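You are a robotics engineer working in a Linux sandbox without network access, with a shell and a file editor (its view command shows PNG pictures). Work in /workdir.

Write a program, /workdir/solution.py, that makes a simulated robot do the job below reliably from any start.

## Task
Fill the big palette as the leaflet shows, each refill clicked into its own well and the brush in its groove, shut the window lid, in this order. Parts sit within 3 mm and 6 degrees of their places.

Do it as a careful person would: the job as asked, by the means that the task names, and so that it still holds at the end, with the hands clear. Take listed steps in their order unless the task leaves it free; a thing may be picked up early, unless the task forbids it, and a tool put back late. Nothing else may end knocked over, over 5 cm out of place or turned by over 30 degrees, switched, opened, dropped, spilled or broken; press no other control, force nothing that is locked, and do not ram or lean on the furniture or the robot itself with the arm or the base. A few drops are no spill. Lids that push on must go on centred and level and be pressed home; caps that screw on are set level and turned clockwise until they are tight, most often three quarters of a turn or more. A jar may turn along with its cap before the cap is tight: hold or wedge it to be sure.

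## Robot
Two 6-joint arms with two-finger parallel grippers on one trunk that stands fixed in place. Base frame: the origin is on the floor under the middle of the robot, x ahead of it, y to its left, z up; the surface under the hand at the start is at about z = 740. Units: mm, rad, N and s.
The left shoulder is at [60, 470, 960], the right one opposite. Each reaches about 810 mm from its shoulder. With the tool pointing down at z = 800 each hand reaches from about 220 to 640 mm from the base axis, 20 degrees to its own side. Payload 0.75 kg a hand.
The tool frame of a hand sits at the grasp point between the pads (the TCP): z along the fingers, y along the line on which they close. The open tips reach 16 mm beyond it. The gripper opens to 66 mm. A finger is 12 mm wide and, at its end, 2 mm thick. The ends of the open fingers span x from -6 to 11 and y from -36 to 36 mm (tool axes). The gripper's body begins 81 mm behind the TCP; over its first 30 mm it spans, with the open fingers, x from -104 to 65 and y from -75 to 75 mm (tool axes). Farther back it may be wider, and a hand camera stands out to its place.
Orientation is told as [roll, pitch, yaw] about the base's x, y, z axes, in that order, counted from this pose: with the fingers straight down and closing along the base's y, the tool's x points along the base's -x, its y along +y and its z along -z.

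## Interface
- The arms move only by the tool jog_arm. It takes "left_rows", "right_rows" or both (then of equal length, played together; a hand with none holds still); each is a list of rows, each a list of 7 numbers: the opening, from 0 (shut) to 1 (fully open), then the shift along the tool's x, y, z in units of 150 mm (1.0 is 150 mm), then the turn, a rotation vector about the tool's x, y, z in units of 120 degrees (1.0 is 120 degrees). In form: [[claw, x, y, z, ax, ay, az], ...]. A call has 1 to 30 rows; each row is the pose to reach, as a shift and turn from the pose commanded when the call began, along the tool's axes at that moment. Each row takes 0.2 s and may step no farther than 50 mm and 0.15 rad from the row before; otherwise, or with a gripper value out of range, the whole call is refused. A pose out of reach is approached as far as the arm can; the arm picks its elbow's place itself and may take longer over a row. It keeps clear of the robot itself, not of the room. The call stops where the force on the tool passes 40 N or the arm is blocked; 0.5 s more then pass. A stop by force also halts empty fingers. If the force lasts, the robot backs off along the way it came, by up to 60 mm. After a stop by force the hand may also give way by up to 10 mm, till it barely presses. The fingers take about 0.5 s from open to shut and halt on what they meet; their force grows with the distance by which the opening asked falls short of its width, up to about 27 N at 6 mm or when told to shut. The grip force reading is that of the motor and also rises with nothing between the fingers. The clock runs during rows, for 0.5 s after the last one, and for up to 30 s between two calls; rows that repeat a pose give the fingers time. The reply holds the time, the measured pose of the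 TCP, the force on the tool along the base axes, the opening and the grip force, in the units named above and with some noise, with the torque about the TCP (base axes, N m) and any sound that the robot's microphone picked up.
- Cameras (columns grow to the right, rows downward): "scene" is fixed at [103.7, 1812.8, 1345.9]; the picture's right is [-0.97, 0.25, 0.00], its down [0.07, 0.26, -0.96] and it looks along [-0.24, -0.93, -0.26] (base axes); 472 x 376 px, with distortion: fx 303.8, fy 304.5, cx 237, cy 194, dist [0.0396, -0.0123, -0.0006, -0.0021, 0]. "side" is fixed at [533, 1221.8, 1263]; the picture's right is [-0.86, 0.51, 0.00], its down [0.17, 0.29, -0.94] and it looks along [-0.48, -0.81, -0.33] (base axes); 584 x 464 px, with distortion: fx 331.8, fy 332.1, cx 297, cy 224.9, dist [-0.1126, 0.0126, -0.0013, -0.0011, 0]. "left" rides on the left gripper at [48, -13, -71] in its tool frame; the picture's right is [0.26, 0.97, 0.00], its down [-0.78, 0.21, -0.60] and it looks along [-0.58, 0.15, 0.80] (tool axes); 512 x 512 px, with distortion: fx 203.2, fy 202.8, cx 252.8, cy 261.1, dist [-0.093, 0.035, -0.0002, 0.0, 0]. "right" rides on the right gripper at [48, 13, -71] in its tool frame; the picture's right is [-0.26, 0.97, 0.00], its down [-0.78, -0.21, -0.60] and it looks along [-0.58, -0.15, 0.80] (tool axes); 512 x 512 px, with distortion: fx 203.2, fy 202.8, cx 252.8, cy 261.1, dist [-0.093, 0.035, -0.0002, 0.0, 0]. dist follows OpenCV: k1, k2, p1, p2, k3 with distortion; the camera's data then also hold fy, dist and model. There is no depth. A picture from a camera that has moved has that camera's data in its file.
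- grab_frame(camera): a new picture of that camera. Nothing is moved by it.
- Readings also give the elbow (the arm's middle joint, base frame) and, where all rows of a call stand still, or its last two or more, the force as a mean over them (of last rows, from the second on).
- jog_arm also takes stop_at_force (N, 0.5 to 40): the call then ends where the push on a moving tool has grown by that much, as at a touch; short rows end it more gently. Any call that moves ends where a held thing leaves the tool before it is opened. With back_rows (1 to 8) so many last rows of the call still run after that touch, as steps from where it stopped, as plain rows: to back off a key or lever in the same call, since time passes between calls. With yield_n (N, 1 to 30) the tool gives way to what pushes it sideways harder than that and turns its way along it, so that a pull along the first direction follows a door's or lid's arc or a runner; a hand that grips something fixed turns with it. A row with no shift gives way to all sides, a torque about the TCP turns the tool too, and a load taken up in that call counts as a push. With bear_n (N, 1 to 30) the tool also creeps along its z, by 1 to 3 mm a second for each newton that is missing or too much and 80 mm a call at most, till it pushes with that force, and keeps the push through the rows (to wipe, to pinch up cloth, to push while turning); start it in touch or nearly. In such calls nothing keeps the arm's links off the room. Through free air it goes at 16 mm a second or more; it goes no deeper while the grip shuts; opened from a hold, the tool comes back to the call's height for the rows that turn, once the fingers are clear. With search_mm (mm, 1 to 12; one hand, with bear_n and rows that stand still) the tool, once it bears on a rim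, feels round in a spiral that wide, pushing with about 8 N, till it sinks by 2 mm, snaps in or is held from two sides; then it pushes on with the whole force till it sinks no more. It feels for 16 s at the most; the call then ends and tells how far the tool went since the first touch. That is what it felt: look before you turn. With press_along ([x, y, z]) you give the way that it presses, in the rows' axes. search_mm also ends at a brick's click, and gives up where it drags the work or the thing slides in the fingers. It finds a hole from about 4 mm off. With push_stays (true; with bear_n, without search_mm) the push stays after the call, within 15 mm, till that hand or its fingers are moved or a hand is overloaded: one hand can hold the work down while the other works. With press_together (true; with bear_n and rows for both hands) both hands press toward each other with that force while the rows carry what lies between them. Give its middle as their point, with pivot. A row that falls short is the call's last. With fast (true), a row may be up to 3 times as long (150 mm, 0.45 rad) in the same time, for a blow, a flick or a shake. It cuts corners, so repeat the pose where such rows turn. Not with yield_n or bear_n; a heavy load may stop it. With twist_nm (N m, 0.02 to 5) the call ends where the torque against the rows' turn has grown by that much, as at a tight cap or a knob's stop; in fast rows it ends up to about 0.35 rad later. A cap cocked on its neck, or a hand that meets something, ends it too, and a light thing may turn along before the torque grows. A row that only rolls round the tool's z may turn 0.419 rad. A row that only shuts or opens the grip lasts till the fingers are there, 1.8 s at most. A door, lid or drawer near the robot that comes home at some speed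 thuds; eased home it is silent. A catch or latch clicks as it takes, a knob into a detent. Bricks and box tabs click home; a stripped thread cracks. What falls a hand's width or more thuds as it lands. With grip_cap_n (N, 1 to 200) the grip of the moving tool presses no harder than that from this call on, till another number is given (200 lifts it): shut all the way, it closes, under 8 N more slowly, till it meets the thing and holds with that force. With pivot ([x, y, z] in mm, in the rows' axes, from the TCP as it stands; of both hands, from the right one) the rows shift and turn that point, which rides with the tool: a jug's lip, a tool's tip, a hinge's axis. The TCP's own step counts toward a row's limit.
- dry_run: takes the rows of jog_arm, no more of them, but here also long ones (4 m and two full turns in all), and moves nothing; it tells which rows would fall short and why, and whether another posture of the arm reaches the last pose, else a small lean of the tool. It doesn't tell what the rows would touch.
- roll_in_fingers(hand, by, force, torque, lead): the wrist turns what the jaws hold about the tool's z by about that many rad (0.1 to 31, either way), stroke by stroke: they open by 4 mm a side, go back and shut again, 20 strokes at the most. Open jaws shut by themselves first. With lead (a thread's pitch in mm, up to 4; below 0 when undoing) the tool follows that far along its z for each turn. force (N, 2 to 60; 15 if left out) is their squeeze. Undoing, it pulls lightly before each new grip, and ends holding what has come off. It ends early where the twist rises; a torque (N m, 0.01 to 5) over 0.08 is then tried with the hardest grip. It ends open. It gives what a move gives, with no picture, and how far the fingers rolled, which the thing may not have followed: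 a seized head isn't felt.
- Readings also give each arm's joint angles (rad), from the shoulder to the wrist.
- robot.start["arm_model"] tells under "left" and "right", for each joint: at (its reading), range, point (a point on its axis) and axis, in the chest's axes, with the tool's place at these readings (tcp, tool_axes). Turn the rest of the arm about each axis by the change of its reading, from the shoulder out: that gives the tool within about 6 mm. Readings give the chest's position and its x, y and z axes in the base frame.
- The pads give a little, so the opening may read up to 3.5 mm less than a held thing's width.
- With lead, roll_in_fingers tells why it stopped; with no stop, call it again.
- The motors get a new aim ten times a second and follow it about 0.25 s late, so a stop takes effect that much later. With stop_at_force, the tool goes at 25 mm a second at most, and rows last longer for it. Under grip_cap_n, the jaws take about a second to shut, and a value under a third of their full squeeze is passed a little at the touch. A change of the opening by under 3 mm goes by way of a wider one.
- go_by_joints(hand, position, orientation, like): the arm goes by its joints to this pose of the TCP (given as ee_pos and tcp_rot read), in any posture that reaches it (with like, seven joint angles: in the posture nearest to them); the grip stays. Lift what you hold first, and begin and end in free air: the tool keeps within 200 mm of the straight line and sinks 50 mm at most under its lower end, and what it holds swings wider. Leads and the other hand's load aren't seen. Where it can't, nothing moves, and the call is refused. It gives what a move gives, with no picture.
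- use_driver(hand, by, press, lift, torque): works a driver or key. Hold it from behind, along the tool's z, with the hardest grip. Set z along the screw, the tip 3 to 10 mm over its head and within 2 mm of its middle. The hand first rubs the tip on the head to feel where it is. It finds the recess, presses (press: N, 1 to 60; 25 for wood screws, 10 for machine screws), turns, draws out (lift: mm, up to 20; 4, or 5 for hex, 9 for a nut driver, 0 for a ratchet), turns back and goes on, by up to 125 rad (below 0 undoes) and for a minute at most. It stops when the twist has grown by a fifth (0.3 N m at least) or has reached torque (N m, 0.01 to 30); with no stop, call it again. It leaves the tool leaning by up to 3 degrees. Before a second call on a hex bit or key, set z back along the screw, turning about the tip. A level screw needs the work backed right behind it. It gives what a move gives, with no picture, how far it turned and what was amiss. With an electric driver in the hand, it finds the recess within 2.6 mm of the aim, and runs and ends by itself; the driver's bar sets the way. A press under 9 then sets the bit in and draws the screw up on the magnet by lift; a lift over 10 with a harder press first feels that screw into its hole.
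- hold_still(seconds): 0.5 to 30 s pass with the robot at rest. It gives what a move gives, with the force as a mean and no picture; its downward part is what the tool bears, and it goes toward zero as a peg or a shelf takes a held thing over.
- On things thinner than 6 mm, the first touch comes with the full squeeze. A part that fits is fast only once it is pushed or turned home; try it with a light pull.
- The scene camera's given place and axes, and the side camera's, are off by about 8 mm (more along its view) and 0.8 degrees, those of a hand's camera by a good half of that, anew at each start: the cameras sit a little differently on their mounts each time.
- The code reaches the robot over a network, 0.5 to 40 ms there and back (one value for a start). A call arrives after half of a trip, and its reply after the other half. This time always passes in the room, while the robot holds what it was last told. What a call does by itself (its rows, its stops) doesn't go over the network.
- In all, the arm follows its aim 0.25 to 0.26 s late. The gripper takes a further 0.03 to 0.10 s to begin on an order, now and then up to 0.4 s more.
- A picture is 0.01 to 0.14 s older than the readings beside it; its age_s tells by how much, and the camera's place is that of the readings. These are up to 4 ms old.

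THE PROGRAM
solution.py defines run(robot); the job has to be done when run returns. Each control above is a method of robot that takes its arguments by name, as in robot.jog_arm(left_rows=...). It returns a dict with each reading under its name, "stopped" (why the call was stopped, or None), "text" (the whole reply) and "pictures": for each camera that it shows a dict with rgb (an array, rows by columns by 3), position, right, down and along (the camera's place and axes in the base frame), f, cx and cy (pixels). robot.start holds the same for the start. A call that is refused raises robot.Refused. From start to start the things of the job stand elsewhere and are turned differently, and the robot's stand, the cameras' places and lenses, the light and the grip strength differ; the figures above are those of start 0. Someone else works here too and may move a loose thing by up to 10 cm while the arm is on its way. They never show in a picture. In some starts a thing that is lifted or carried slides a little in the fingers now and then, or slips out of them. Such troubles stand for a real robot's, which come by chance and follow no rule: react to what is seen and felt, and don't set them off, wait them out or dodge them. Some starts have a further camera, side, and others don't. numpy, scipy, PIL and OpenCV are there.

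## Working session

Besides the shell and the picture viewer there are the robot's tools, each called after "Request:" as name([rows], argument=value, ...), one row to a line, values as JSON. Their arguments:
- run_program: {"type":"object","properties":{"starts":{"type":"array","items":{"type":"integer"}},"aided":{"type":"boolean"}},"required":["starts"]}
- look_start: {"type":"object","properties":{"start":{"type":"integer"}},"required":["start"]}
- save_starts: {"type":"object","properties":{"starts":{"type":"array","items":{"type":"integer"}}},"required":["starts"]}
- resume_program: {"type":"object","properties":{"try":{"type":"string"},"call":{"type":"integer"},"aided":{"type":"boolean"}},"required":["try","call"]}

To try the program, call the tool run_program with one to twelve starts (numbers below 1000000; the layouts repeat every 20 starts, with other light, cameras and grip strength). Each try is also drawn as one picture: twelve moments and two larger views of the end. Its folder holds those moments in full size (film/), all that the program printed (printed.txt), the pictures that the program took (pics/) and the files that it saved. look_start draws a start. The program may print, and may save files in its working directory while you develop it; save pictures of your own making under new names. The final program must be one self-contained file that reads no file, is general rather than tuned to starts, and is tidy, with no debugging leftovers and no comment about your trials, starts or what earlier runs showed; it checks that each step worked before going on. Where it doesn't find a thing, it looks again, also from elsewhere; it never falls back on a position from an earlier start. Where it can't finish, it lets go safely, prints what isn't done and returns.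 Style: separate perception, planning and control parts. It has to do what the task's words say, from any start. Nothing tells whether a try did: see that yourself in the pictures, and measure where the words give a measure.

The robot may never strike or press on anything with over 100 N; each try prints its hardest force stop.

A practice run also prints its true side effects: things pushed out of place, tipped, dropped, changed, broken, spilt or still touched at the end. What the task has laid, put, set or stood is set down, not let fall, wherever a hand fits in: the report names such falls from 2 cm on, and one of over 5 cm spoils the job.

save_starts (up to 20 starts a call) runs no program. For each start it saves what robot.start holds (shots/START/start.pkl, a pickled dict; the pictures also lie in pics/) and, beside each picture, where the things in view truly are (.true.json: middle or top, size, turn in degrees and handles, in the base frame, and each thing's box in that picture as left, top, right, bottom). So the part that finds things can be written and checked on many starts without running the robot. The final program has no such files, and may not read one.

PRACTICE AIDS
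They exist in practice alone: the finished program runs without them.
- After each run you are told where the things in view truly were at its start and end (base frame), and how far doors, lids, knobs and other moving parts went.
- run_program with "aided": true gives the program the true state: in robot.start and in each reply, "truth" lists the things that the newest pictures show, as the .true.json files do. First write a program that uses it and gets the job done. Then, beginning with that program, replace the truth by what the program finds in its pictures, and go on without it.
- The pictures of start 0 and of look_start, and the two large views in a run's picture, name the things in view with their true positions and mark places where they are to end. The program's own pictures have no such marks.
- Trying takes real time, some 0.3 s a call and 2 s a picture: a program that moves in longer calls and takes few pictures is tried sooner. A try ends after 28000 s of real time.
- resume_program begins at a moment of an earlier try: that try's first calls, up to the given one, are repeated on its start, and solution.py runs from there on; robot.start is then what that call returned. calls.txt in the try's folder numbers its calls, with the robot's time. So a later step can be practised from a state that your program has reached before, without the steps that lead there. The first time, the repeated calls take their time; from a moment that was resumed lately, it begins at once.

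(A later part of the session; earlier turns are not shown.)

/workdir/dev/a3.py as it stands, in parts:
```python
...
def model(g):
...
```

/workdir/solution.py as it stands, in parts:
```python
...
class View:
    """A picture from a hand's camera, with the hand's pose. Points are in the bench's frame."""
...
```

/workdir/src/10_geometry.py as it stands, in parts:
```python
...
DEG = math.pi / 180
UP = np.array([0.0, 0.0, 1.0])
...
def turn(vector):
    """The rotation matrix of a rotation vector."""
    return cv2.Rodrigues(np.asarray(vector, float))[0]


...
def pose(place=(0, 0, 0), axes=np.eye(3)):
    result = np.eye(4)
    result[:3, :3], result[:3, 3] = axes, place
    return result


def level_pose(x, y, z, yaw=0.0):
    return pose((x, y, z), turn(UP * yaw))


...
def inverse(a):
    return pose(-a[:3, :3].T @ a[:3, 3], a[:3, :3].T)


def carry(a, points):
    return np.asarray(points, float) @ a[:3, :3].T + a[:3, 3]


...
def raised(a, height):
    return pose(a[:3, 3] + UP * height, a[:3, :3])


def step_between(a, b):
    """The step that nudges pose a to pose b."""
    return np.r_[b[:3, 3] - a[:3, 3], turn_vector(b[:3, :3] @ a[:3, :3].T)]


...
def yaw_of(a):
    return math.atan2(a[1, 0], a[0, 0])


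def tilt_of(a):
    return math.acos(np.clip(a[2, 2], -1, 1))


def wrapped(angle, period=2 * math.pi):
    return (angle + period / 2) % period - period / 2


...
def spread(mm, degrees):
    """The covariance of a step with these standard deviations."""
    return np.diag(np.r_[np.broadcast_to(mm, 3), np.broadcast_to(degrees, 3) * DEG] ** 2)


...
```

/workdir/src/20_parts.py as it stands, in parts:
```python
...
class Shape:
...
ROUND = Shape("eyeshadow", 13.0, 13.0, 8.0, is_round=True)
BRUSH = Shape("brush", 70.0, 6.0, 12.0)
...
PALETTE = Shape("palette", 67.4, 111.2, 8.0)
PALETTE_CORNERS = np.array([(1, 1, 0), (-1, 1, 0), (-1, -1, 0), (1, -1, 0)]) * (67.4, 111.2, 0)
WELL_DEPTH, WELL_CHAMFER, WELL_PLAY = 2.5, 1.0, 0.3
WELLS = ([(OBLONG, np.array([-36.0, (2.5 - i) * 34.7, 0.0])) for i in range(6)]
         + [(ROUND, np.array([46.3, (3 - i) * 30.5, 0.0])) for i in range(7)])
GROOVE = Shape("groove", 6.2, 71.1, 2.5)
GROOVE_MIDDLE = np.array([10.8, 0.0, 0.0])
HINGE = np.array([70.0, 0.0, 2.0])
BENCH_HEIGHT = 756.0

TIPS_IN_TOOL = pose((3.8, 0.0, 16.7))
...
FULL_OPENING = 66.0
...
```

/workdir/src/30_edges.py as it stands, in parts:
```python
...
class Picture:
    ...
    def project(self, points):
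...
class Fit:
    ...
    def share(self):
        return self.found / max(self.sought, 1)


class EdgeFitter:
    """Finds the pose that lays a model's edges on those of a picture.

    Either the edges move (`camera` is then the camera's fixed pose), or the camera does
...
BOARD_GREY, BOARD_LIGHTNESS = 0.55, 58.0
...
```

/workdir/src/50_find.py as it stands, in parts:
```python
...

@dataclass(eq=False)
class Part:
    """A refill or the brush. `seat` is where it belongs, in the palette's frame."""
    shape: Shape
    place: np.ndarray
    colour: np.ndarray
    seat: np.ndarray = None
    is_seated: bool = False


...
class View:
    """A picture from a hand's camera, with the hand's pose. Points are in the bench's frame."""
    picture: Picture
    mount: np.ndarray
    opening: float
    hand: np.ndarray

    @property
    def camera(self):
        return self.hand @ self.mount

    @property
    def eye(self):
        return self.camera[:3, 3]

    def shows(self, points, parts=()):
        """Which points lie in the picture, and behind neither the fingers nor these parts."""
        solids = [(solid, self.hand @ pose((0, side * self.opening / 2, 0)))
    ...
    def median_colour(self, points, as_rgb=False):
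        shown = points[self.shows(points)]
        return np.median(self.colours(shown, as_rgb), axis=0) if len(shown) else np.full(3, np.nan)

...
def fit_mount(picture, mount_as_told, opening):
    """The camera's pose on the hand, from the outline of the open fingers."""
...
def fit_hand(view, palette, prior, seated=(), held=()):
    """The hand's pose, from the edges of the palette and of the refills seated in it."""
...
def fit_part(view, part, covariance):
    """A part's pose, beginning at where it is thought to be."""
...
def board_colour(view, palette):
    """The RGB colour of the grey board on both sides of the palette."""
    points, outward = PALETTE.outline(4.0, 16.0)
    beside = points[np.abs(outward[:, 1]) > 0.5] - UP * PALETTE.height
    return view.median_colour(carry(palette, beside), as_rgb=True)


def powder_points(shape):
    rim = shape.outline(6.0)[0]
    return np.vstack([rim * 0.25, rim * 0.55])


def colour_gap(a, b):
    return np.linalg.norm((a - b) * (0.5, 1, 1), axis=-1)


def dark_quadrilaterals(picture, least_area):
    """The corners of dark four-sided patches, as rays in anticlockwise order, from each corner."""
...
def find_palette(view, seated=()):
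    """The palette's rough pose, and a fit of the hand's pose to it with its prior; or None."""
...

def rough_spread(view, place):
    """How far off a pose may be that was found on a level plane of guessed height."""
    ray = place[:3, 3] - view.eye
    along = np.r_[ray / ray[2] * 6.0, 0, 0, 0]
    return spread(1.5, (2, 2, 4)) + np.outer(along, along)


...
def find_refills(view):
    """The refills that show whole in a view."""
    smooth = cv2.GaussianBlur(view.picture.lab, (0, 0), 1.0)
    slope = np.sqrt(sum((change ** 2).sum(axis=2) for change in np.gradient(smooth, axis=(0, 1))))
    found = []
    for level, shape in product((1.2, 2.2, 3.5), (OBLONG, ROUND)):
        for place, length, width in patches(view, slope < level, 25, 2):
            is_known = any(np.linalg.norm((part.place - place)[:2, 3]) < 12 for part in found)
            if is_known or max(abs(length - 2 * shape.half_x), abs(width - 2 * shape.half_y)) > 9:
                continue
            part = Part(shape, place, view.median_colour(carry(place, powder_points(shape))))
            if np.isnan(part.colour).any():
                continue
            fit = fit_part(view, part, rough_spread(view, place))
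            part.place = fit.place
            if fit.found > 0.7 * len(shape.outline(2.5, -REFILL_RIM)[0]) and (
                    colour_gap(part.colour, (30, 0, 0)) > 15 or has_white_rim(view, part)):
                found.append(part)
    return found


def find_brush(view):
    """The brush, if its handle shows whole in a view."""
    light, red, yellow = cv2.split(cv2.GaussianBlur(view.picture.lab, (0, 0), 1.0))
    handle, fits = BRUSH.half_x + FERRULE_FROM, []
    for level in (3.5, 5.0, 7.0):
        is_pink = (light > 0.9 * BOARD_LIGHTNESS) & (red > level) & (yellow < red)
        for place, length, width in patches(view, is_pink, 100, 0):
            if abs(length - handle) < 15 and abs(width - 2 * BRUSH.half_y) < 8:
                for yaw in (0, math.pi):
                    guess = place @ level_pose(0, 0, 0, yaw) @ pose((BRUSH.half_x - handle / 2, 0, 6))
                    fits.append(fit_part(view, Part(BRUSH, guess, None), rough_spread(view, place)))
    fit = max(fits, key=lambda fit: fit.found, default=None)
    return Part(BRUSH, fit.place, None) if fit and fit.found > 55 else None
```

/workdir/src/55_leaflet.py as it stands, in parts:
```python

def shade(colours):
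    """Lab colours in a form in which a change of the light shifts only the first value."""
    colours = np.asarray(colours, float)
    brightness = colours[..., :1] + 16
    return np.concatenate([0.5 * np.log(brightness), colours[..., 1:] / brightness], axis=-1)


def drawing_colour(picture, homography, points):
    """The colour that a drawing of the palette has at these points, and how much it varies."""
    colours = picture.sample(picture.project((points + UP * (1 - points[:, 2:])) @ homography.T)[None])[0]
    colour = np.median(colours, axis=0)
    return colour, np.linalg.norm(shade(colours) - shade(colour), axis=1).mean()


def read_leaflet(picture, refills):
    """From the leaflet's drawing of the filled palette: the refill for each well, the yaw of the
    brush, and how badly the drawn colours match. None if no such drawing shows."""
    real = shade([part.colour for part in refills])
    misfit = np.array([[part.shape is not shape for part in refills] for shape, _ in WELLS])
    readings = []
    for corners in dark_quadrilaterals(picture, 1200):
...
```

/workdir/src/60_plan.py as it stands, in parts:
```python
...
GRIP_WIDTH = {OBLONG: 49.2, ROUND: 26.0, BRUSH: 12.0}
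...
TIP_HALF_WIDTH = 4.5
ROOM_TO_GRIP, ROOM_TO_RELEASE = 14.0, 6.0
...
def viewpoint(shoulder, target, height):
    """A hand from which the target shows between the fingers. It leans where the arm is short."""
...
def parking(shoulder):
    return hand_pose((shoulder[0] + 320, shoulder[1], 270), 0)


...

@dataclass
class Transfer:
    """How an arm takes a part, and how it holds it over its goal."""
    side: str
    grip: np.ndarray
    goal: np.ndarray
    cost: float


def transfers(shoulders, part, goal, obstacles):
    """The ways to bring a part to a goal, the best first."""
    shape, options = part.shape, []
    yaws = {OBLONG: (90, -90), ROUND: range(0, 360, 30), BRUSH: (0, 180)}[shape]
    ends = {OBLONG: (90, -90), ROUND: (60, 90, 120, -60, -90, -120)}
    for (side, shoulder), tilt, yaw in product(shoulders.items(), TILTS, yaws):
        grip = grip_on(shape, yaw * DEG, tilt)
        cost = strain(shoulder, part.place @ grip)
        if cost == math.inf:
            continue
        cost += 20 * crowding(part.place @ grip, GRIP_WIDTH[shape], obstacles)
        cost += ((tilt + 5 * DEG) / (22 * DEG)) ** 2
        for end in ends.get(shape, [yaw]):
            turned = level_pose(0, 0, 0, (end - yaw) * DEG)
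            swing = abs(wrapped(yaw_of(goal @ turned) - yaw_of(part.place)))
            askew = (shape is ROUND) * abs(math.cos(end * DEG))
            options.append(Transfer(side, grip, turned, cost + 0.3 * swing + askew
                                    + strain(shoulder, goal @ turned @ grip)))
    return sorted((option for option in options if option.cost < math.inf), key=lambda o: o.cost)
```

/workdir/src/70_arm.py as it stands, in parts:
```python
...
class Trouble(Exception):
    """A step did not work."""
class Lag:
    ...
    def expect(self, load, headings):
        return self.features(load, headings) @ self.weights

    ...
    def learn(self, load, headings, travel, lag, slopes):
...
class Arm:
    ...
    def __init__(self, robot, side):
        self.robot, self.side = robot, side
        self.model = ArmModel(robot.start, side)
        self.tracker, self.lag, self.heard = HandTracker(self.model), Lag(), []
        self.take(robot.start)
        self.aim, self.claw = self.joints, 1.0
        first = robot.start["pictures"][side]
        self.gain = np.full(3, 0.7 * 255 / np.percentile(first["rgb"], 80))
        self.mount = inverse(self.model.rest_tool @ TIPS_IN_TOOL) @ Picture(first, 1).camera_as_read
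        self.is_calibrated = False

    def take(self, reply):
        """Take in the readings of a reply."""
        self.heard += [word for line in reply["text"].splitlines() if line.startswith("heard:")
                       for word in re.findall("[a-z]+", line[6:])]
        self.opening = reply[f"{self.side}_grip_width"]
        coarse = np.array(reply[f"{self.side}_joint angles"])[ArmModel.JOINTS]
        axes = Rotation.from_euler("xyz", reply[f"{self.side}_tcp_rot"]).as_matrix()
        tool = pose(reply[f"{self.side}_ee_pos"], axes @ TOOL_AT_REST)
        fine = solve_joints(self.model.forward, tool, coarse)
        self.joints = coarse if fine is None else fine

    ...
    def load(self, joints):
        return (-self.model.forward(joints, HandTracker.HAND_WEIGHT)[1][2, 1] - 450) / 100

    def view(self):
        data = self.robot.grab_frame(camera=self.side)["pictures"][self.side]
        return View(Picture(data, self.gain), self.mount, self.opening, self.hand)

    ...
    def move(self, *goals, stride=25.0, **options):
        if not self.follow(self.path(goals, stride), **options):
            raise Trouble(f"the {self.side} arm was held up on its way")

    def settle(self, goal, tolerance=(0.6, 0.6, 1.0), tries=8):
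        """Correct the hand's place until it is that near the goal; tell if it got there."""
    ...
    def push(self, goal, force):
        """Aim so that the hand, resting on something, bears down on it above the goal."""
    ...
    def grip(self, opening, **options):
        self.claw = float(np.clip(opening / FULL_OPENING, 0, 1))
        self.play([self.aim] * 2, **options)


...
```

```bash
cd /workdir && python - <<'EOF'
s=open('src/55_leaflet.py').read()
s=s[:s.index('def drawing_colour')]
s='''

@dataclass
class Drawing:
    """The leaflet's picture of the filled palette: the wells' shades and the brush's yaw."""
    shades: np.ndarray
    unevenness: np.ndarray
    brush_yaw: float


def find_drawings(picture):
    """Whatever in a picture may be a drawing of the filled palette."""
    for corners in dark_quadrilaterals(picture, 1200):
        homography = cv2.getPerspectiveTransform(PALETTE_CORNERS[:, :2].astype(np.float32),
                                                 corners[:, :2].astype(np.float32))

        def shades_at(points):
            return shade(picture.sample(picture.project((points + UP) @ homography.T)[None])[0])

        samples = [shades_at(middle + powder_points(shape)) for shape, middle in WELLS]
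        shades = np.array([np.median(sample, axis=0) for sample in samples])
        unevenness = np.array([np.linalg.norm(sample - usual, axis=1).mean()
                               for sample, usual in zip(samples, shades)])
        left, right = (shades_at(GROOVE_MIDDLE + np.outer(np.arange(52, 64), (0, way, 0)))[:, 0].mean()
                       for way in (1, -1))
        if unevenness.max() < 0.2 and abs(left - right) > 0.1:
            yield Drawing(shades, unevenness, math.copysign(math.pi / 2, right - left))


def read_leaflet(drawings, refills):
    """The refills in the order of their wells and the brush's yaw; None if no drawing fits."""
    misfit = np.array([[part.shape is not shape for part in refills] for shape, _ in WELLS])
    real, best = shade([part.colour for part in refills]), (0.35, None)
    for drawing in drawings:
        drawn = drawing.shades - drawing.shades.mean(axis=0)
        drawn = drawn * real.std(axis=0) / (drawn.std(axis=0) + 1e-3) + real.mean(axis=0)
        gaps = np.linalg.norm(drawn[:, None] - real, axis=2) + 10 * misfit
        wells, chosen = linear_sum_assignment(gaps ** 2)
        worst = (gaps[wells, chosen] + drawing.unevenness).max()
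        if worst < best[0]:
            best = worst, ([refills[index] for index in chosen], drawing.brush_yaw)
    return best[1]
'''
open('src/55_leaflet.py','w').write(s)

s=open('src/50_find.py').read()
s=s.replace('''def colour_gap(a, b):
    return np.linalg.norm((a - b) * (0.5, 1, 1), axis=-1)
''','''def shade(colours):
    """Lab colours in a form in which more or less light shifts only the first value."""
    colours = np.asarray(colours, float)
    brightness = colours[..., :1] + 16
    return np.concatenate([0.5 * np.log(brightness), colours[..., 1:] / brightness], axis=-1)


def colour_gap(a, b):
    return np.linalg.norm(shade(a) - shade(b))


def has_its_colours(view, part):
    """Tells if the part's colours show where it is thought to be."""
    if part.shape is not BRUSH:
        seen = view.median_colour(carry(part.place, powder_points(part.shape)))
        return colour_gap(seen, part.colour) < SAME_COLOUR
    handle, ferrule = (view.median_colour(carry(part.place, np.outer(along, (1, 0, 0)) - 2 * UP))
                       for along in (np.arange(-60, 15, 3), np.arange(29, 42)))
    return handle[1] > max(3, handle[2]) and ferrule[2] > 12
''')
s=s.replace('''colour_gap(part.colour, (30, 0, 0)) > 15 or''','''colour_gap(part.colour, (30, 0, 0)) > 0.3 or''')
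s=s.replace('''                    fits.append(fit_part(view, Part(BRUSH, guess, None), rough_spread(view, place)))
    fit = max(fits, key=lambda fit: fit.found, default=None)
    return Part(BRUSH, fit.place, None) if fit and fit.found > 55 else None
''','''                    fit = fit_part(view, Part(BRUSH, guess), rough_spread(view, place))
                    if fit.found > 50 and has_its_colours(view, Part(BRUSH, fit.place)):
                        fits.append(fit)
    return [Part(BRUSH, max(fits, key=lambda fit: fit.found).place)] if fits else []
''')
s=s.replace('''    """The brush, if its handle shows whole in a view."""''','''    """The brush as a list, which is empty unless its handle shows whole in the view."""''')
s=s.replace('''    colour: np.ndarray
    seat''','''    colour: np.ndarray = None
    seat''')
s=s.replace('''@dataclass(eq=False)
class Part:''','''SAME_COLOUR = 0.18


@dataclass(eq=False)
class Part:''')
open('src/50_find.py','w').write(s)

s=open('src/20_parts.py').read()
s=s.replace('''BENCH_HEIGHT = 756.0
''','''LID = Shape("lid", 68.5, 111.2, 12.0)
BENCH_HEIGHT = 756.0
SUPPORTS = np.array([-1.0, -8.0, -16.0])
''')
open('src/20_parts.py','w').write(s)
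EOF
cat > src/80_job.py <<'EOF'


# ======================================================================================
# Control: the job.
# ======================================================================================

class Missing(Trouble):
    """A part is not where it was thought to be."""


class Workplace:
    """Moves the cameras about, and keeps track of the palette and the parts."""

    HOME_VIEWS = ((330, -90, 230), (400, -90, 260), (300, -200, 280), (330, 30, 280), (460, -150, 300))
    NEAR_SPOTS = ((10, -200), (120, -200), (10, 190), (120, 190))
    FAR_SPOTS = ((150, -90), (70, -260), (160, -150), (-40, -160), (0, 0), (140, 20), (70, 250),
                 (-50, 190), (180, 200), (20, -340), (160, -330), (20, 330), (160, 330))
    TRAVEL_HEIGHT = 30.0

    def __init__(self, robot):
        self.arms = {side: Arm(robot, side) for side in ("left", "right")}
        self.parked, self.palette, self.parts, self.drawings = set(), None, [], []

    @property
    def seated(self):
        parts = [part for part in self.parts if part.is_seated]
        for part in parts:
            part.place = self.palette @ part.seat
        return parts

    def travel(self, arm, goal, height=TRAVEL_HEIGHT):
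        """Go to a goal by way of a safe height."""
        over = [raised(end, max(height - end[2, 3], 0)) for end in (arm.hand, goal)]
        if np.linalg.norm((goal - arm.hand)[:2, 3]) < 8:
            over = []
        arm.move(*over, goal, stride=30.0)

    def park(self, arm):
        if arm.side not in self.parked:
            hand, goal = arm.hand, parking(arm.model.shoulder)
            aside = pose((hand[:3, 3] + goal[:3, 3]) / 2 + 50 * UP, goal[:3, :3])
            arm.move(raised(hand, max(50 - hand[2, 3], 1)), aside, goal, stride=40.0)
            self.parked.add(arm.side)

    def use(self, side):
        """An arm to work with, once the other is out of its way."""
        self.park(self.arms["left" if side == "right" else "right"])
        arm = self.arms[side]
        if side in self.parked:
            self.parked.remove(side)
            toward = np.array([0, -math.copysign(130, arm.model.shoulder[1]), -50])
            arm.move(pose(toward) @ arm.hand, stride=40.0)
        return arm

    def doubt_palette(self, mm, degrees):
        for arm in self.arms.values():
            arm.tracker.doubt_palette(mm, degrees)

    def sight_palette(self, arm):
        """Search the arm's picture for the palette; the first time, calibrate the arm by it."""
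        view = arm.view()
        if not arm.is_calibrated:
            mount = fit_mount(view.picture, arm.mount, FULL_OPENING)
            if mount.share < 0.92:
                return False
            view.mount = mount.place
        found = find_palette(view, self.seated)
        if found is None:
            return False
        rough, prior, fit = found
        if arm.is_calibrated or self.palette is None:
            self.palette = rough
            self.doubt_palette(15.0 * arm.is_calibrated, 6.0 * arm.is_calibrated)
        shift = self.palette @ inverse(rough)
        arm.tracker.expect(arm.joints, self.palette)
        self.palette = arm.tracker.learn(arm.joints, self.palette, prior.carried(shift), fit.carried(shift))
        if not arm.is_calibrated:
            view.hand, arm.mount, arm.is_calibrated = arm.hand, view.mount, True
            arm.gain = arm.gain * BOARD_GREY / board_colour(view, self.palette)
        return True

    def seek_palette(self, side):
        arm = self.use(side)
        arm.claw = 1.0
        last_seen = [] if self.palette is None else [(*self.palette[:2, 3], 200)]
        for x, y, height in last_seen + list(self.HOME_VIEWS):
            self.travel(arm, viewpoint(arm.model.shoulder, (x, y), height), 100.0)
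            if self.sight_palette(arm):
                return
        raise Trouble("the palette is not to be seen")

    def look(self, arm, held=()):
        """Take a picture, and track the hand and the palette by it."""
        view = arm.view()
        prior = arm.tracker.expect(arm.joints, self.palette)
        fit = fit_hand(view, self.palette, prior, self.seated, held)
        view.shows_palette = fit.share > 0.45 and fit.found > 25
        if view.shows_palette:
            self.palette = arm.tracker.learn(arm.joints, self.palette, prior, fit)
            view.hand = arm.hand
        return view

    def look_over(self, target, height=140.0):
        """A view from above of a point on the bench, with the nearer arm."""
        arm = self.use(min(self.arms, key=lambda side: abs(self.arms[side].model.shoulder[1] - target[1])))
        arm.claw = 1.0
        self.travel(arm, viewpoint(arm.model.shoulder, target, height), 90.0)
        return self.look(arm)

    def note_parts(self, view):
        """Take in the parts that a view shows; return those that were seen."""
        seen = []
        for found in find_refills(view) + find_brush(view):
            found.place = on_support(view, found)
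            part = known_as(found, self.parts)
            if part is None:
                self.parts.append(found)
            elif not part.is_seated:
                part.place = found.place
            seen.append(part or found)
        return seen

    def survey(self):
        """Find the palette and the parts, and read the leaflet; return the parts in their order."""
        for side in [side for side, arm in self.arms.items() if not self.sight_palette(arm)]:
            self.seek_palette(side)
        for spot in self.NEAR_SPOTS + self.FAR_SPOTS:
            view = self.look_over(carry(self.palette, (*spot, 0)))
            self.note_parts(view)
            self.drawings += find_drawings(view.picture)
            brushes = [part for part in self.parts if part.shape is BRUSH]
            refills = [part for part in self.parts if part.shape is not BRUSH]
            reading = brushes and len(refills) >= len(WELLS) and read_leaflet(self.drawings, refills)
            if reading:
                refills, brush_yaw = reading
                for part, (shape, middle) in zip(refills, WELLS):
                    part.seat = pose(middle + UP * (shape.height - WELL_DEPTH))
                brushes[0].seat = level_pose(*GROOVE_MIDDLE[:2], BRUSH.height - GROOVE.height, brush_yaw)
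                self.parts = refills + brushes
                return list(self.parts)
        raise Trouble("the parts and the leaflet were not all found")

    def seek_part(self, part):
        """Look for a part in ever wider circles round where it last was."""
        last = part.place[:3, 3]
        around = [last + (x, y, 0) for x, y in ((0, 0), (-70, 0), (60, 0), (0, 80), (0, -80))]
        spots = [carry(self.palette, (*spot, 0)) for spot in self.NEAR_SPOTS + self.FAR_SPOTS]
        for target in around + sorted(spots, key=lambda spot: np.linalg.norm(spot - last)):
            if part in self.note_parts(self.look_over(target, 110.0)):
                return
        raise Trouble(f"one {part.shape.name} is not to be found")


class Filler:
    """Puts the parts into the palette."""

    HOVER, CARRY_HEIGHT, GRIP_FORCE = 24.0, 21.0, 12.0
    TRIES = 6

    def __init__(self, workplace):
        self.work = workplace

    def plan(self, part):
        work = self.work
        obstacles = [(PALETTE, work.palette)] + [(other.shape, other.place) for other in work.parts
                                                 if other is not part]
        shoulders = {side: arm.model.shoulder for side, arm in work.arms.items()}
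        options = transfers(shoulders, part, work.palette @ part.seat, obstacles)
        if not options:
            raise Trouble(f"one {part.shape.name} lies out of reach")
        return options[0]

    def measure(self, view, part, covariance):
        """Refine a part's pose by a view from close by."""
        fit = fit_part(view, part, covariance)
        if fit.found < 15 or fit.share < 0.6 or not has_its_colours(view, replace(part, place=fit.place)):
            raise Missing(f"the {part.shape.name} is not where it should be")
        part.place = fit.place

    def check_grip(self, arm, part):
        if abs(arm.opening + 1.0 - GRIP_WIDTH[part.shape]) > 3.5:
            raise Missing(f"the {part.shape.name} is not between the fingers")

    def take(self, arm, part, grip):
        """Pick a part up; return its pose in the hand."""
        arm.claw = (GRIP_WIDTH[part.shape] + ROOM_TO_GRIP) / FULL_OPENING
        for _ in range(3):
            hover = raised(levelled(part.place) @ grip, self.HOVER)
            self.work.travel(arm, hover)
            view = self.work.look(arm)
            self.measure(view, part, rough_spread(view, part.place, part.shape) + spread((2, 2, 0), 0))
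            part.place = on_support(view, part)
            goal = levelled(part.place) @ grip
            if np.linalg.norm((goal - hover)[:2, 3]) < 8:
                break
        arm.move(raised(goal, 9))
        arm.move(goal, stride=5.0)
        arm.settle(goal, (1.0, 1.0, 0.8), tries=5)
        arm.grip(0, grip_cap_n=self.GRIP_FORCE)
        self.check_grip(arm, part)
        held = inverse(arm.hand) @ part.place
        held[1, 3] = 0
        arm.move(raised(goal, max(self.CARRY_HEIGHT + part.shape.height - 8 - part.place[2, 3], 12)), stride=8.0)
        return held

    def bring(self, arm, part, held, seat):
        """Carry a part over a seat, and look at both; return the hand's goal."""
        work = self.work
        over = raised(work.palette @ seat, self.CARRY_HEIGHT + part.shape.height - 8 - seat[2, 3]) @ inverse(held)
        for goal in (over, raised(work.palette @ seat, 11) @ inverse(held)):
            self.check_grip(arm, part)
            arm.move(goal, stride=20.0)
            part.place = arm.hand @ held
        self.check_grip(arm, part)
        view = work.look(arm, [part])
        if not view.shows_palette:
            raise Trouble("the palette is not where it was")
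        part.place = arm.hand @ held
        self.measure(view, part, slide_spread(arm.hand, part.shape))
        return aligned(arm.hand, part, work.palette @ seat)

    def lower(self, arm, part, goal):
        """Lower a part into its hollow, let go of it and rise."""
        arm.settle(raised(goal, 5.0))
        arm.move(raised(goal, 1.5), free=False)
        for force in (2, 2, 3, 4, 4):
            arm.push(goal, force)
            miss = step_between(goal, arm.hand)
            if arm.has_snapped() or (np.abs(miss[:2]).max() < 0.7 and miss[2] < 2.0):
                break
        arm.push(arm.hand, 1)
        arm.grip(GRIP_WIDTH[part.shape] + ROOM_TO_RELEASE)
        arm.move(raised(goal, self.HOVER), free=False, stride=8.0)
        self.work.doubt_palette(1.5, 0.7)

    def press(self, arm, part, hand):
        """Press a refill home with the shut fingertips."""
        tilt = math.asin(-hand[2, 0])
        goal = pose((self.work.palette @ part.seat)[:3, 3], hand[:3, :3])
        goal = goal @ pose((-TIP_HALF_WIDTH * np.clip(tilt / (5 * DEG), -1, 1), 0, 0))
        arm.grip(0)
        arm.move(raised(goal, 5))
        arm.settle(raised(goal, 5), (1.2, 1.2, 1.5), tries=4)
        arm.move(raised(goal, 1), free=False)
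        for force in (4, 8, 12, 16, 20):
            arm.push(goal, force)
            if arm.has_snapped() and force > 4:
                break
        arm.push(arm.hand, 1)
        arm.move(raised(goal, self.HOVER), free=False, stride=10.0)
        self.work.doubt_palette(1.0, 0.5)

    def try_to_seat(self, part):
        work, transfer = self.work, self.plan(part)
        arm = work.use(transfer.side)
        held = self.take(arm, part, transfer.grip)
        arm.heard.clear()
        goal = self.bring(arm, part, held, part.seat @ transfer.goal)
        self.lower(arm, part, goal)
        view = work.look(arm, [replace(part, place=work.palette @ part.seat)])
        part.place = work.palette @ part.seat
        self.measure(view, part, spread((1.5, 1.5, 0.7), (2, 2, 2 * (part.shape is not ROUND) + 0.01)))
        if not is_in_seat(part, work.palette):
            raise Trouble(f"the {part.shape.name} does not lie in its place")
        if part.shape is not BRUSH:
            self.press(arm, part, goal)
            if not arm.has_snapped():
                raise Trouble(f"the {part.shape.name} did not click")
        part.is_seated = True

    def seat(self, part):
        for _ in range(self.TRIES):
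            try:
                return self.try_to_seat(part)
            except Missing as trouble:
                print(f"Trying again: {trouble}.")
                self.work.seek_part(part)
            except Trouble as trouble:
                print(f"Trying again: {trouble}.")
        raise Trouble(f"one {part.shape.name} would not go into its place")
EOF
python - <<'EOF'
s=open('/workdir/src/50_find.py').read()
s=s.replace('''def rough_spread(view, place):
    """How far off a pose may be that was found on a level plane of guessed height."""
    ray = place[:3, 3] - view.eye
    along = np.r_[ray / ray[2] * 6.0, 0, 0, 0]
    return spread(1.5, (2, 2, 4)) + np.outer(along, along)
''','''def rough_spread(view, place, shape):
    """How far off a pose may be that was found on a level plane of guessed height."""
    ray = place[:3, 3] - view.eye
    along = np.r_[ray / ray[2] * 6.0, 0, 0, 0]
    return spread(1.5, (2, 2, 0.01 if shape is ROUND else 4)) + np.outer(along, along)


def slide_spread(hand, shape):
    """How far a part may have slid between the fingers."""
    axes = block_diag(hand[:3, :3], hand[:3, :3])
    return axes @ spread((2.0, 0.7, 1.2), (1.0, 3.0, 1.0)) @ axes.T


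def on_support(view, part):
    """The part's pose, shifted along the line of sight to rest on a stand, the board or the table."""
    ray = part.place[:3, 3] - view.eye
    rise = SUPPORTS + part.shape.height - part.place[2, 3]
    doubt = 0.025 * np.linalg.norm(ray) + 4e-5 * ray @ ray * 2
    rise = next((step for step in rise if abs(step) < doubt), 0.0)
    return pose(ray / ray[2] * rise) @ part.place


def known_as(found, parts):
    """The one of these parts that a found part is, by its colour or else by its place; or None."""
    alike = [part for part in parts if part.shape is found.shape]
    if found.shape is BRUSH:
        return next(iter(alike), None)
    best = min(alike, key=lambda part: colour_gap(part.colour, found.colour), default=None)
    if best and colour_gap(best.colour, found.colour) < SAME_COLOUR:
        return best
    return next((part for part in alike if np.linalg.norm((part.place - found.place)[:2, 3]) < 12), None)


def is_in_seat(part, palette):
    """Tells if both ends of a part lie over their places."""
    miss = inverse(palette @ part.seat) @ part.place
    swing = 0 if part.shape is ROUND else abs(wrapped(yaw_of(miss), math.pi)) * part.shape.half_x
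    return abs(miss[0, 3]) < (2.5 if part.shape is BRUSH else 1.5) and abs(miss[1, 3]) + swing < 1.8
''')
s=s.replace("fit_part(view, part, rough_spread(view, place))","fit_part(view, part, rough_spread(view, place, shape))")
s=s.replace("Part(BRUSH, guess), rough_spread(view, place))","Part(BRUSH, guess), rough_spread(view, place, BRUSH))")
s=s.replace('''    hand: np.ndarray

    @property
    def camera''','''    hand: np.ndarray
    shows_palette: bool = False

    @property
    def camera''')
open('/workdir/src/50_find.py','w').write(s)
s=open('/workdir/src/30_edges.py').read()
s=s.replace('''        return self.found / max(self.sought, 1)
''','''        return self.found / max(self.sought, 1)

    def carried(self, a):
        axes = block_diag(a[:3, :3], a[:3, :3])
        return replace(self, place=a @ self.place, covariance=axes @ self.covariance @ axes.T)
''')
open('/workdir/src/30_edges.py','w').write(s)
s=open('/workdir/src/10_geometry.py').read()
s=s.replace('''def tilt_of(a):''','''def levelled(a):
    return level_pose(*a[:3, 3], yaw_of(a))


def tilt_of(a):''')
open('/workdir/src/10_geometry.py','w').write(s)
s=open('/workdir/src/60_plan.py').read()
s+='''

def aligned(hand, part, goal):
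    """The hand's pose that puts the part it holds at a goal. A slight lean is left to right itself."""
    lean = np.cross(part.place[:3, 2], UP)
    lean *= max(1 - 2.5 * DEG / (np.linalg.norm(lean) + 1e-9), 0)
    swing = 0 if part.shape is ROUND else wrapped(yaw_of(goal) - yaw_of(part.place))
    return pose(goal[:3, 3], turn(UP * swing) @ turn(lean)) @ pose(-part.place[:3, 3]) @ hand
'''
open('/workdir/src/60_plan.py','w').write(s)
s=open('/workdir/src/70_arm.py').read()
s=s.replace('''    @property
    def hand(self):''','''    def has_snapped(self):
        """Tells if a refill was heard to snap in, and not to pop out since."""
        return [word for word in self.heard if word in ("snap", "pop")][-1:] == ["snap"]

    @property
    def hand(self):''')
open('/workdir/src/70_arm.py','w').write(s)
EOF
python - <<'EOF'
import pickle
for l in pickle.load(open('/workdir/runs/009_start0/log.pkl','rb')):
    if l[0]=='call' and 'heard' in l[3]['text']:
        print([x for x in l[3]['text'].splitlines() if 'heard' in x]); t=l[3]
print(t['text']); print(t.keys()); print(t['truth'][0], t['truth'][-2:])
EOF
```

```text
['heard: snap']
['heard: snap']
['heard: snap']
['heard: snap']
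['heard: snap']
['heard: snap']
t: 292.2
left_ee_pos: [300.6, 234.9, 975.1]
left_tcp_rot: [0.002, -0.042, -1.504]
left_wrist_force: [-0.5, -0.7, 0.1]
left_ft_torque: [0.07, 0.02, 0.04]
left_grip_width: 44.8
left_grasp_force: 0.2
left_joint angles: [0.757, -0.054, 0.0, 1.923, 0.03, 1.241, -0.757]
left_elbow: [90.3, 440.0, 1264.5]
right_ee_pos: [351.0, -26.6, 779.7]
right_tcp_rot: [0.035, -0.033, 1.489]
right_wrist_force: [3.4, 6.3, 6.7]
right_ft_torque: [-0.09, 0.03, 0.11]
right_grip_width: 0.1
right_grasp_force: 21.4
right_joint angles: [0.972, 0.833, 0.0, 1.22, 0.054, 1.08, -0.543]
right_elbow: [209.4, -252.7, 1121.0]
right joints allow a turn about the tool's z of: [3.491, -2.443]
chest position: [-0.3, 0.1, 959.9]
chest axes: [[1.0, 0.0, 0.0001], [0.0, 1.0, 0.0], [-0.0001, 0.0, 1.0]]
heard: snap
dict_keys(['stopped', 'text', 't', 'left_ee_pos', 'left_tcp_rot', 'left_wrist_force', 'left_ft_torque', 'left_grip_width', 'left_grasp_force', 'left_joint angles', 'left_elbow', 'right_ee_pos', 'right_tcp_rot', 'right_wrist_force', 'right_ft_torque', 'right_grip_width', 'right_grasp_force', 'right_joint angles', 'right_elbow', "right joints allow a turn about the tool's z of", 'chest position', 'chest axes', 'heard', 'truth'])
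{'name': 'pink eye brush', 'centre': [375.0, -330.0, 761.0], 'size': [140.0, 12.0, 12.0], 'yaw': 0.0, 'tilt': 0, 'foot_top_z': [755.0, 767.0]} [{'name': 'window lid', 'centre': [445.0, -59.0, 750.0], 'handles': [[515.0, -59.0, 758.0]], 'moves': 'turns', 'axis': [0.0, 1.0, 0.0], 'pivot': [374.0, -59.0, 758.0], 'now': 180.0, 'shut_open': [0.0, 180.0]}, {'name': 'beige work board', 'centre': [375.0, -60.0, 750.0], 'size': [590.0, 300.0, 20.0], 'yaw': -90.0, 'tilt': 0, 'foot_top_z': [740.0, 760.0]}]
```

```bash
cd /workdir && python - <<'EOF'
import pickle
for l in pickle.load(open('/workdir/runs/009_start0/log.pkl','rb')):
    if l[0]=='call' and 'heard' in l[3]: t=l[3]
print(repr(t['heard']))
s=open('/workdir/src/70_arm.py').read()
s=s.replace('''        self.heard += [word for line in reply["text"].splitlines() if line.startswith("heard:")
                       for word in re.findall("[a-z]+", line[6:])]
''','''        self.heard += re.findall("[a-z]+", str(reply.get("heard", "")))
''')
open('/workdir/src/70_arm.py','w').write(s)
EOF
cat > dev/z0.py <<'EOF'


import pickle,time,inspect,traceback
np.set_printoptions(precision=1, suppress=True, linewidth=200)
U=np.array([1,1,1,DEG,DEG,DEG])
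LOG=[];DBG=open('dbg.txt','w',buffering=1)
class G: robot=None;work=None;n=0;nv=0;part=None;last={};events=[]
def dbg(*a): print('%d %.0f'%(G.n,G.robot.last['t']),*a,file=DBG)
def truth(): return G.robot.truth
class Spy:
    def __init__(s,r): s.r=r;s.start=r.start;s.Refused=r.Refused;s.last=r.start;s.truth={};s.note(r.start,'start');G.robot=s
    def note(s,d,n):
        for t in d.get('truth',[]):
            k=t['name'].split()[0];k={'big':'pal','pink':'brush','window':'lid'}.get(k,k);o=s.truth.get(k);s.truth[k]=t
            if o and k!='lid' and 'centre' in t and np.linalg.norm(np.subtract(o['centre'],t['centre']))>5 and k!=getattr(G.part,'name',None):
                dbg('MOVED',k,o['centre'],t['centre'],t.get('yaw'));G.events.append('moved '+k)
    def __getattr__(s,n):
        def f(**k):
            d=getattr(s.r,n)(**k);G.n+=1
            if n=='grab_frame': s.pic=d['pictures'][k['camera']]
            else: s.last=d;LOG.append(('call',n,k,{a:b for a,b in d.items() if a not in('pictures','text')}))
            s.note(d,n)
            if d['stopped']: dbg('STOP',d['stopped'][:150])
            if d.get('heard'): dbg('   heard',d['heard'],inspect.stack()[4].function)
            return d
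        return f
def tw(k):
    T=truth()
    if k not in T or 'pal' not in T: return ''
    P=level_pose(*T['pal']['centre'],(T['pal']['yaw']+90)*DEG)@pose((-2,0,2))
    return 'T',carry(inverse(P),np.add(T[k]['centre'],(0,0,T[k]['size'][2]/2))),T[k]['yaw'],T[k]['tilt']
def W(p): return carry(inverse(G.work.palette),p[:3,3])
def wrap(cls,name,after):
    old=getattr(cls,name)
    def new(s,*a,**k):
        r=old(s,*a,**k);after(s,r,*a,**k);return r
    setattr(cls,name,new)
_fh,_fp=fit_hand,fit_part
def fit_hand(view,palette,prior,*a):
    f=_fh(view,palette,prior,*a);G.last['hand']=(f.found,f.sought,step_between(prior.place,f.place)/U);return f
def fit_part(view,part,cov):
    f=_fp(view,part,cov);G.last['part']=(f.found,f.sought,step_between(part.place,f.place)/U,'at',W(f.place))
    if inspect.stack()[1].function=='measure': dbg('  part',*G.last['part'],*tw(getattr(part,'name','')));LOG.append(('fit',G.nv-1,part.shape.name,part.place,part.colour,cov,f.place))
    return f
def keep(tag,A,v,pal):
    LOG.append(('view',tag,A.side,G.robot.pic,A.gain.copy(),v.mount,v.opening,v.hand,pal,dict(truth()),getattr(G.part,'name',None),[(p.shape.name,p.place,p.colour,p.seat,p.is_seated) for p in G.work.parts]));G.nv+=1
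def _look(s,v,arm,held=()):
    tag=inspect.stack()[2].function;dbg(' look#%d'%G.nv,tag,arm.side[0],W(arm.hand),*G.last['hand'],'' if v.shows_palette else 'NOPAL');keep(tag,arm,v,s.palette)
wrap(Workplace,'look',_look)
wrap(Workplace,'__init__',lambda s,r,*a:setattr(G,'work',s))
def _sight(s,r,arm):
    dbg('sight#%d'%G.nv,arm.side,r,s.palette is not None and (s.palette[:3,3],round(yaw_of(s.palette)/DEG,1)),arm.gain.round(2).tolist());keep('pal',arm,View(None,arm.mount,arm.opening,arm.hand),s.palette)
wrap(Workplace,'sight_palette',_sight)
NAMES='pearl gold copper rose lilac bronze ivory peach cherry plum navy moss charcoal brush'.split()
def _survey(s,r):
    for p,n in zip(r,NAMES): p.name=n;dbg('  found',n,W(p.place),*tw(n))
wrap(Workplace,'survey',_survey)
def _plan(s,T,part,*_):
    G.part=part;a=part.place@T.grip;dbg('PLAN',part.name,T.side,'tilt %.0f yaw %.0f cost %.1f'%(math.asin(-a[2,0])/DEG,math.atan2(-a[0,1],a[1,1])/DEG,T.cost))
wrap(Filler,'plan',_plan)
wrap(Arm,'settle',lambda s,r,goal,*a,**k:dbg('  settle',r,step_between(goal,s.hand)/U))
wrap(Arm,'push',lambda s,r,goal,f:dbg('  push',f,step_between(goal,s.hand)[:3],'F',G.robot.last[s.side+'_wrist_force'],*tw(getattr(G.part,'name',''))) if f>1 else 0)
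wrap(Arm,'grip',lambda s,r,o,**k:dbg('  grip',o,s.opening))
wrap(Filler,'bring',lambda s,r,arm,part,*a:dbg('  held',(inverse(arm.hand)@part.place)[:3,3],arm.opening))
_print=print
def print(*a,**k):
    _print(*a,**k)
    if 'file' not in k: dbg('PRINT',*a)
def harness(body):
    def run(robot):
        t=time.time()
        try: body(Spy(robot))
        except Exception: dbg(traceback.format_exc());_print(traceback.format_exc()[-400:])
        finally:
            pickle.dump(LOG,open('log.pkl','wb'));_print('calls',G.n,'sim',G.robot.last['t'],'real %.0f'%(time.time()-t),G.events)
    return run
EOF
cat > dev/z1.py <<'EOF'
@harness
def run(robot):
    work=Workplace(robot);filler=Filler(work)
    for part in work.survey(): filler.seat(part)
    work.look_over(work.palette[:3,3],110)
EOF
cat src/*.py dev/z0.py dev/z1.py > solution.py && python -c "
import ast;ast.parse(open('solution.py').read())"; python -m pyflakes solution.py 2>&1 | head
```

```text
'snap'
python3.13: No module named pyflakes
```

Request:
run_program(starts=[0], aided=true)

```text
start 0: the program ran to its end; ended at 197 s after 120 calls; force stops 0; side effects: none; picture: runs/015_start0/film.png
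truly, at the start (base frame, mm): pink eye brush middle [375.0, -330.0, 761.0], turned 0.0 degrees; pearl highlighter refill middle [375.0, 172.0, 759.0], turned -90.0 degrees; gold highlighter refill middle [285.0, 105.0, 759.0], turned -90.0 degrees; copper highlighter refill middle [465.0, 172.0, 759.0], turned -90.0 degrees; rose highlighter refill middle [465.0, 105.0, 759.0], turned -90.0 degrees; lilac highlighter refill middle [285.0, 172.0, 759.0], turned -90.0 degrees; bronze highlighter refill middle [375.0, 105.0, 759.0], turned -90.0 degrees; ivory eyeshadow refill middle [375.0, -272.0, 759.0], turned 90.0 degrees; peach eyeshadow refill middle [409.0, -212.0, 759.0], turned 90.0 degrees; cherry eyeshadow refill middle [443.0, -272.0, 759.0], turned 90.0 degrees; plum eyeshadow refill middle [273.0, -212.0, 759.0], turned 90.0 degrees; navy eyeshadow refill middle [307.0, -272.0, 759.0], turned 90.0 degrees; moss eyeshadow refill middle [477.0, -212.0, 759.0], turned 90.0 degrees; charcoal eyeshadow refill middle [341.0, -212.0, 759.0], turned 90.0 degrees; window lid middle [445.0, -60.0, 750.0], turned to 180.0 degrees (shut 0.0, open 180.0); big refill palette middle [307.0, -60.0, 754.0], turned -90.0 degrees
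truly, at the end (base frame, mm): pink eye brush middle [375.0, -330.0, 761.0], turned 0.0 degrees; pearl highlighter refill middle [269.0, 27.0, 758.0], turned -90.0 degrees; gold highlighter refill middle [269.0, -7.0, 758.0], turned -90.0 degrees; copper highlighter refill middle [269.0, -42.0, 758.0], turned -90.0 degrees; rose highlighter refill middle [465.0, 105.0, 759.0], turned -90.0 degrees; lilac highlighter refill middle [285.0, 172.0, 759.0], turned -90.0 degrees; bronze highlighter refill middle [375.0, 105.0, 759.0], turned -90.0 degrees; ivory eyeshadow refill middle [375.0, -272.0, 759.0], turned 90.0 degrees; peach eyeshadow refill middle [409.0, -212.0, 759.0], turned 90.0 degrees; cherry eyeshadow refill middle [443.0, -272.0, 759.0], turned 90.0 degrees; plum eyeshadow refill middle [273.0, -212.0, 759.0], turned 90.0 degrees; navy eyeshadow refill middle [307.0, -272.0, 759.0], turned 90.0 degrees; moss eyeshadow refill middle [477.0, -212.0, 759.0], turned 90.0 degrees; charcoal eyeshadow refill middle [341.0, -212.0, 759.0], turned 90.0 degrees; window lid middle [445.0, -60.0, 750.0], turned to 180.0 degrees (shut 0.0, open 180.0); beige work board middle [375.0, -60.0, 750.0], turned -90.0 degrees
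truly, parts that move: window lid turns from 0 (shut) to 180 (open) degrees: 180 at the start, 180 to 180 on the way, 180 at the end
Trying again: the left arm was held up on its way.
Trying again: the left arm does not reach there.
Trying again: the left arm does not reach there.
Trying again: the left arm does not reach there.
Trying again: the left arm does not reach there.
Trying again: the left arm does not reach there.
"solution.py", line 1570, in run
    try: body(Spy(robot))
         ~~~~^^^^^^^^^^^^
  File "solution.py", line 1578, in run
    for part in work.survey(): filler.seat(part)
                               ~~~~~~~~~~~^^^^^^
  File "solution.py", line 1498, in seat
    raise Trouble(f"one {part.shape.name} would not go into its place")
<run_path>.Trouble: one highlighter would not go into its place

calls 120 sim 196.7 real 289 ['moved white', 'moved white', 'moved white', 'moved white', 'moved white']
```

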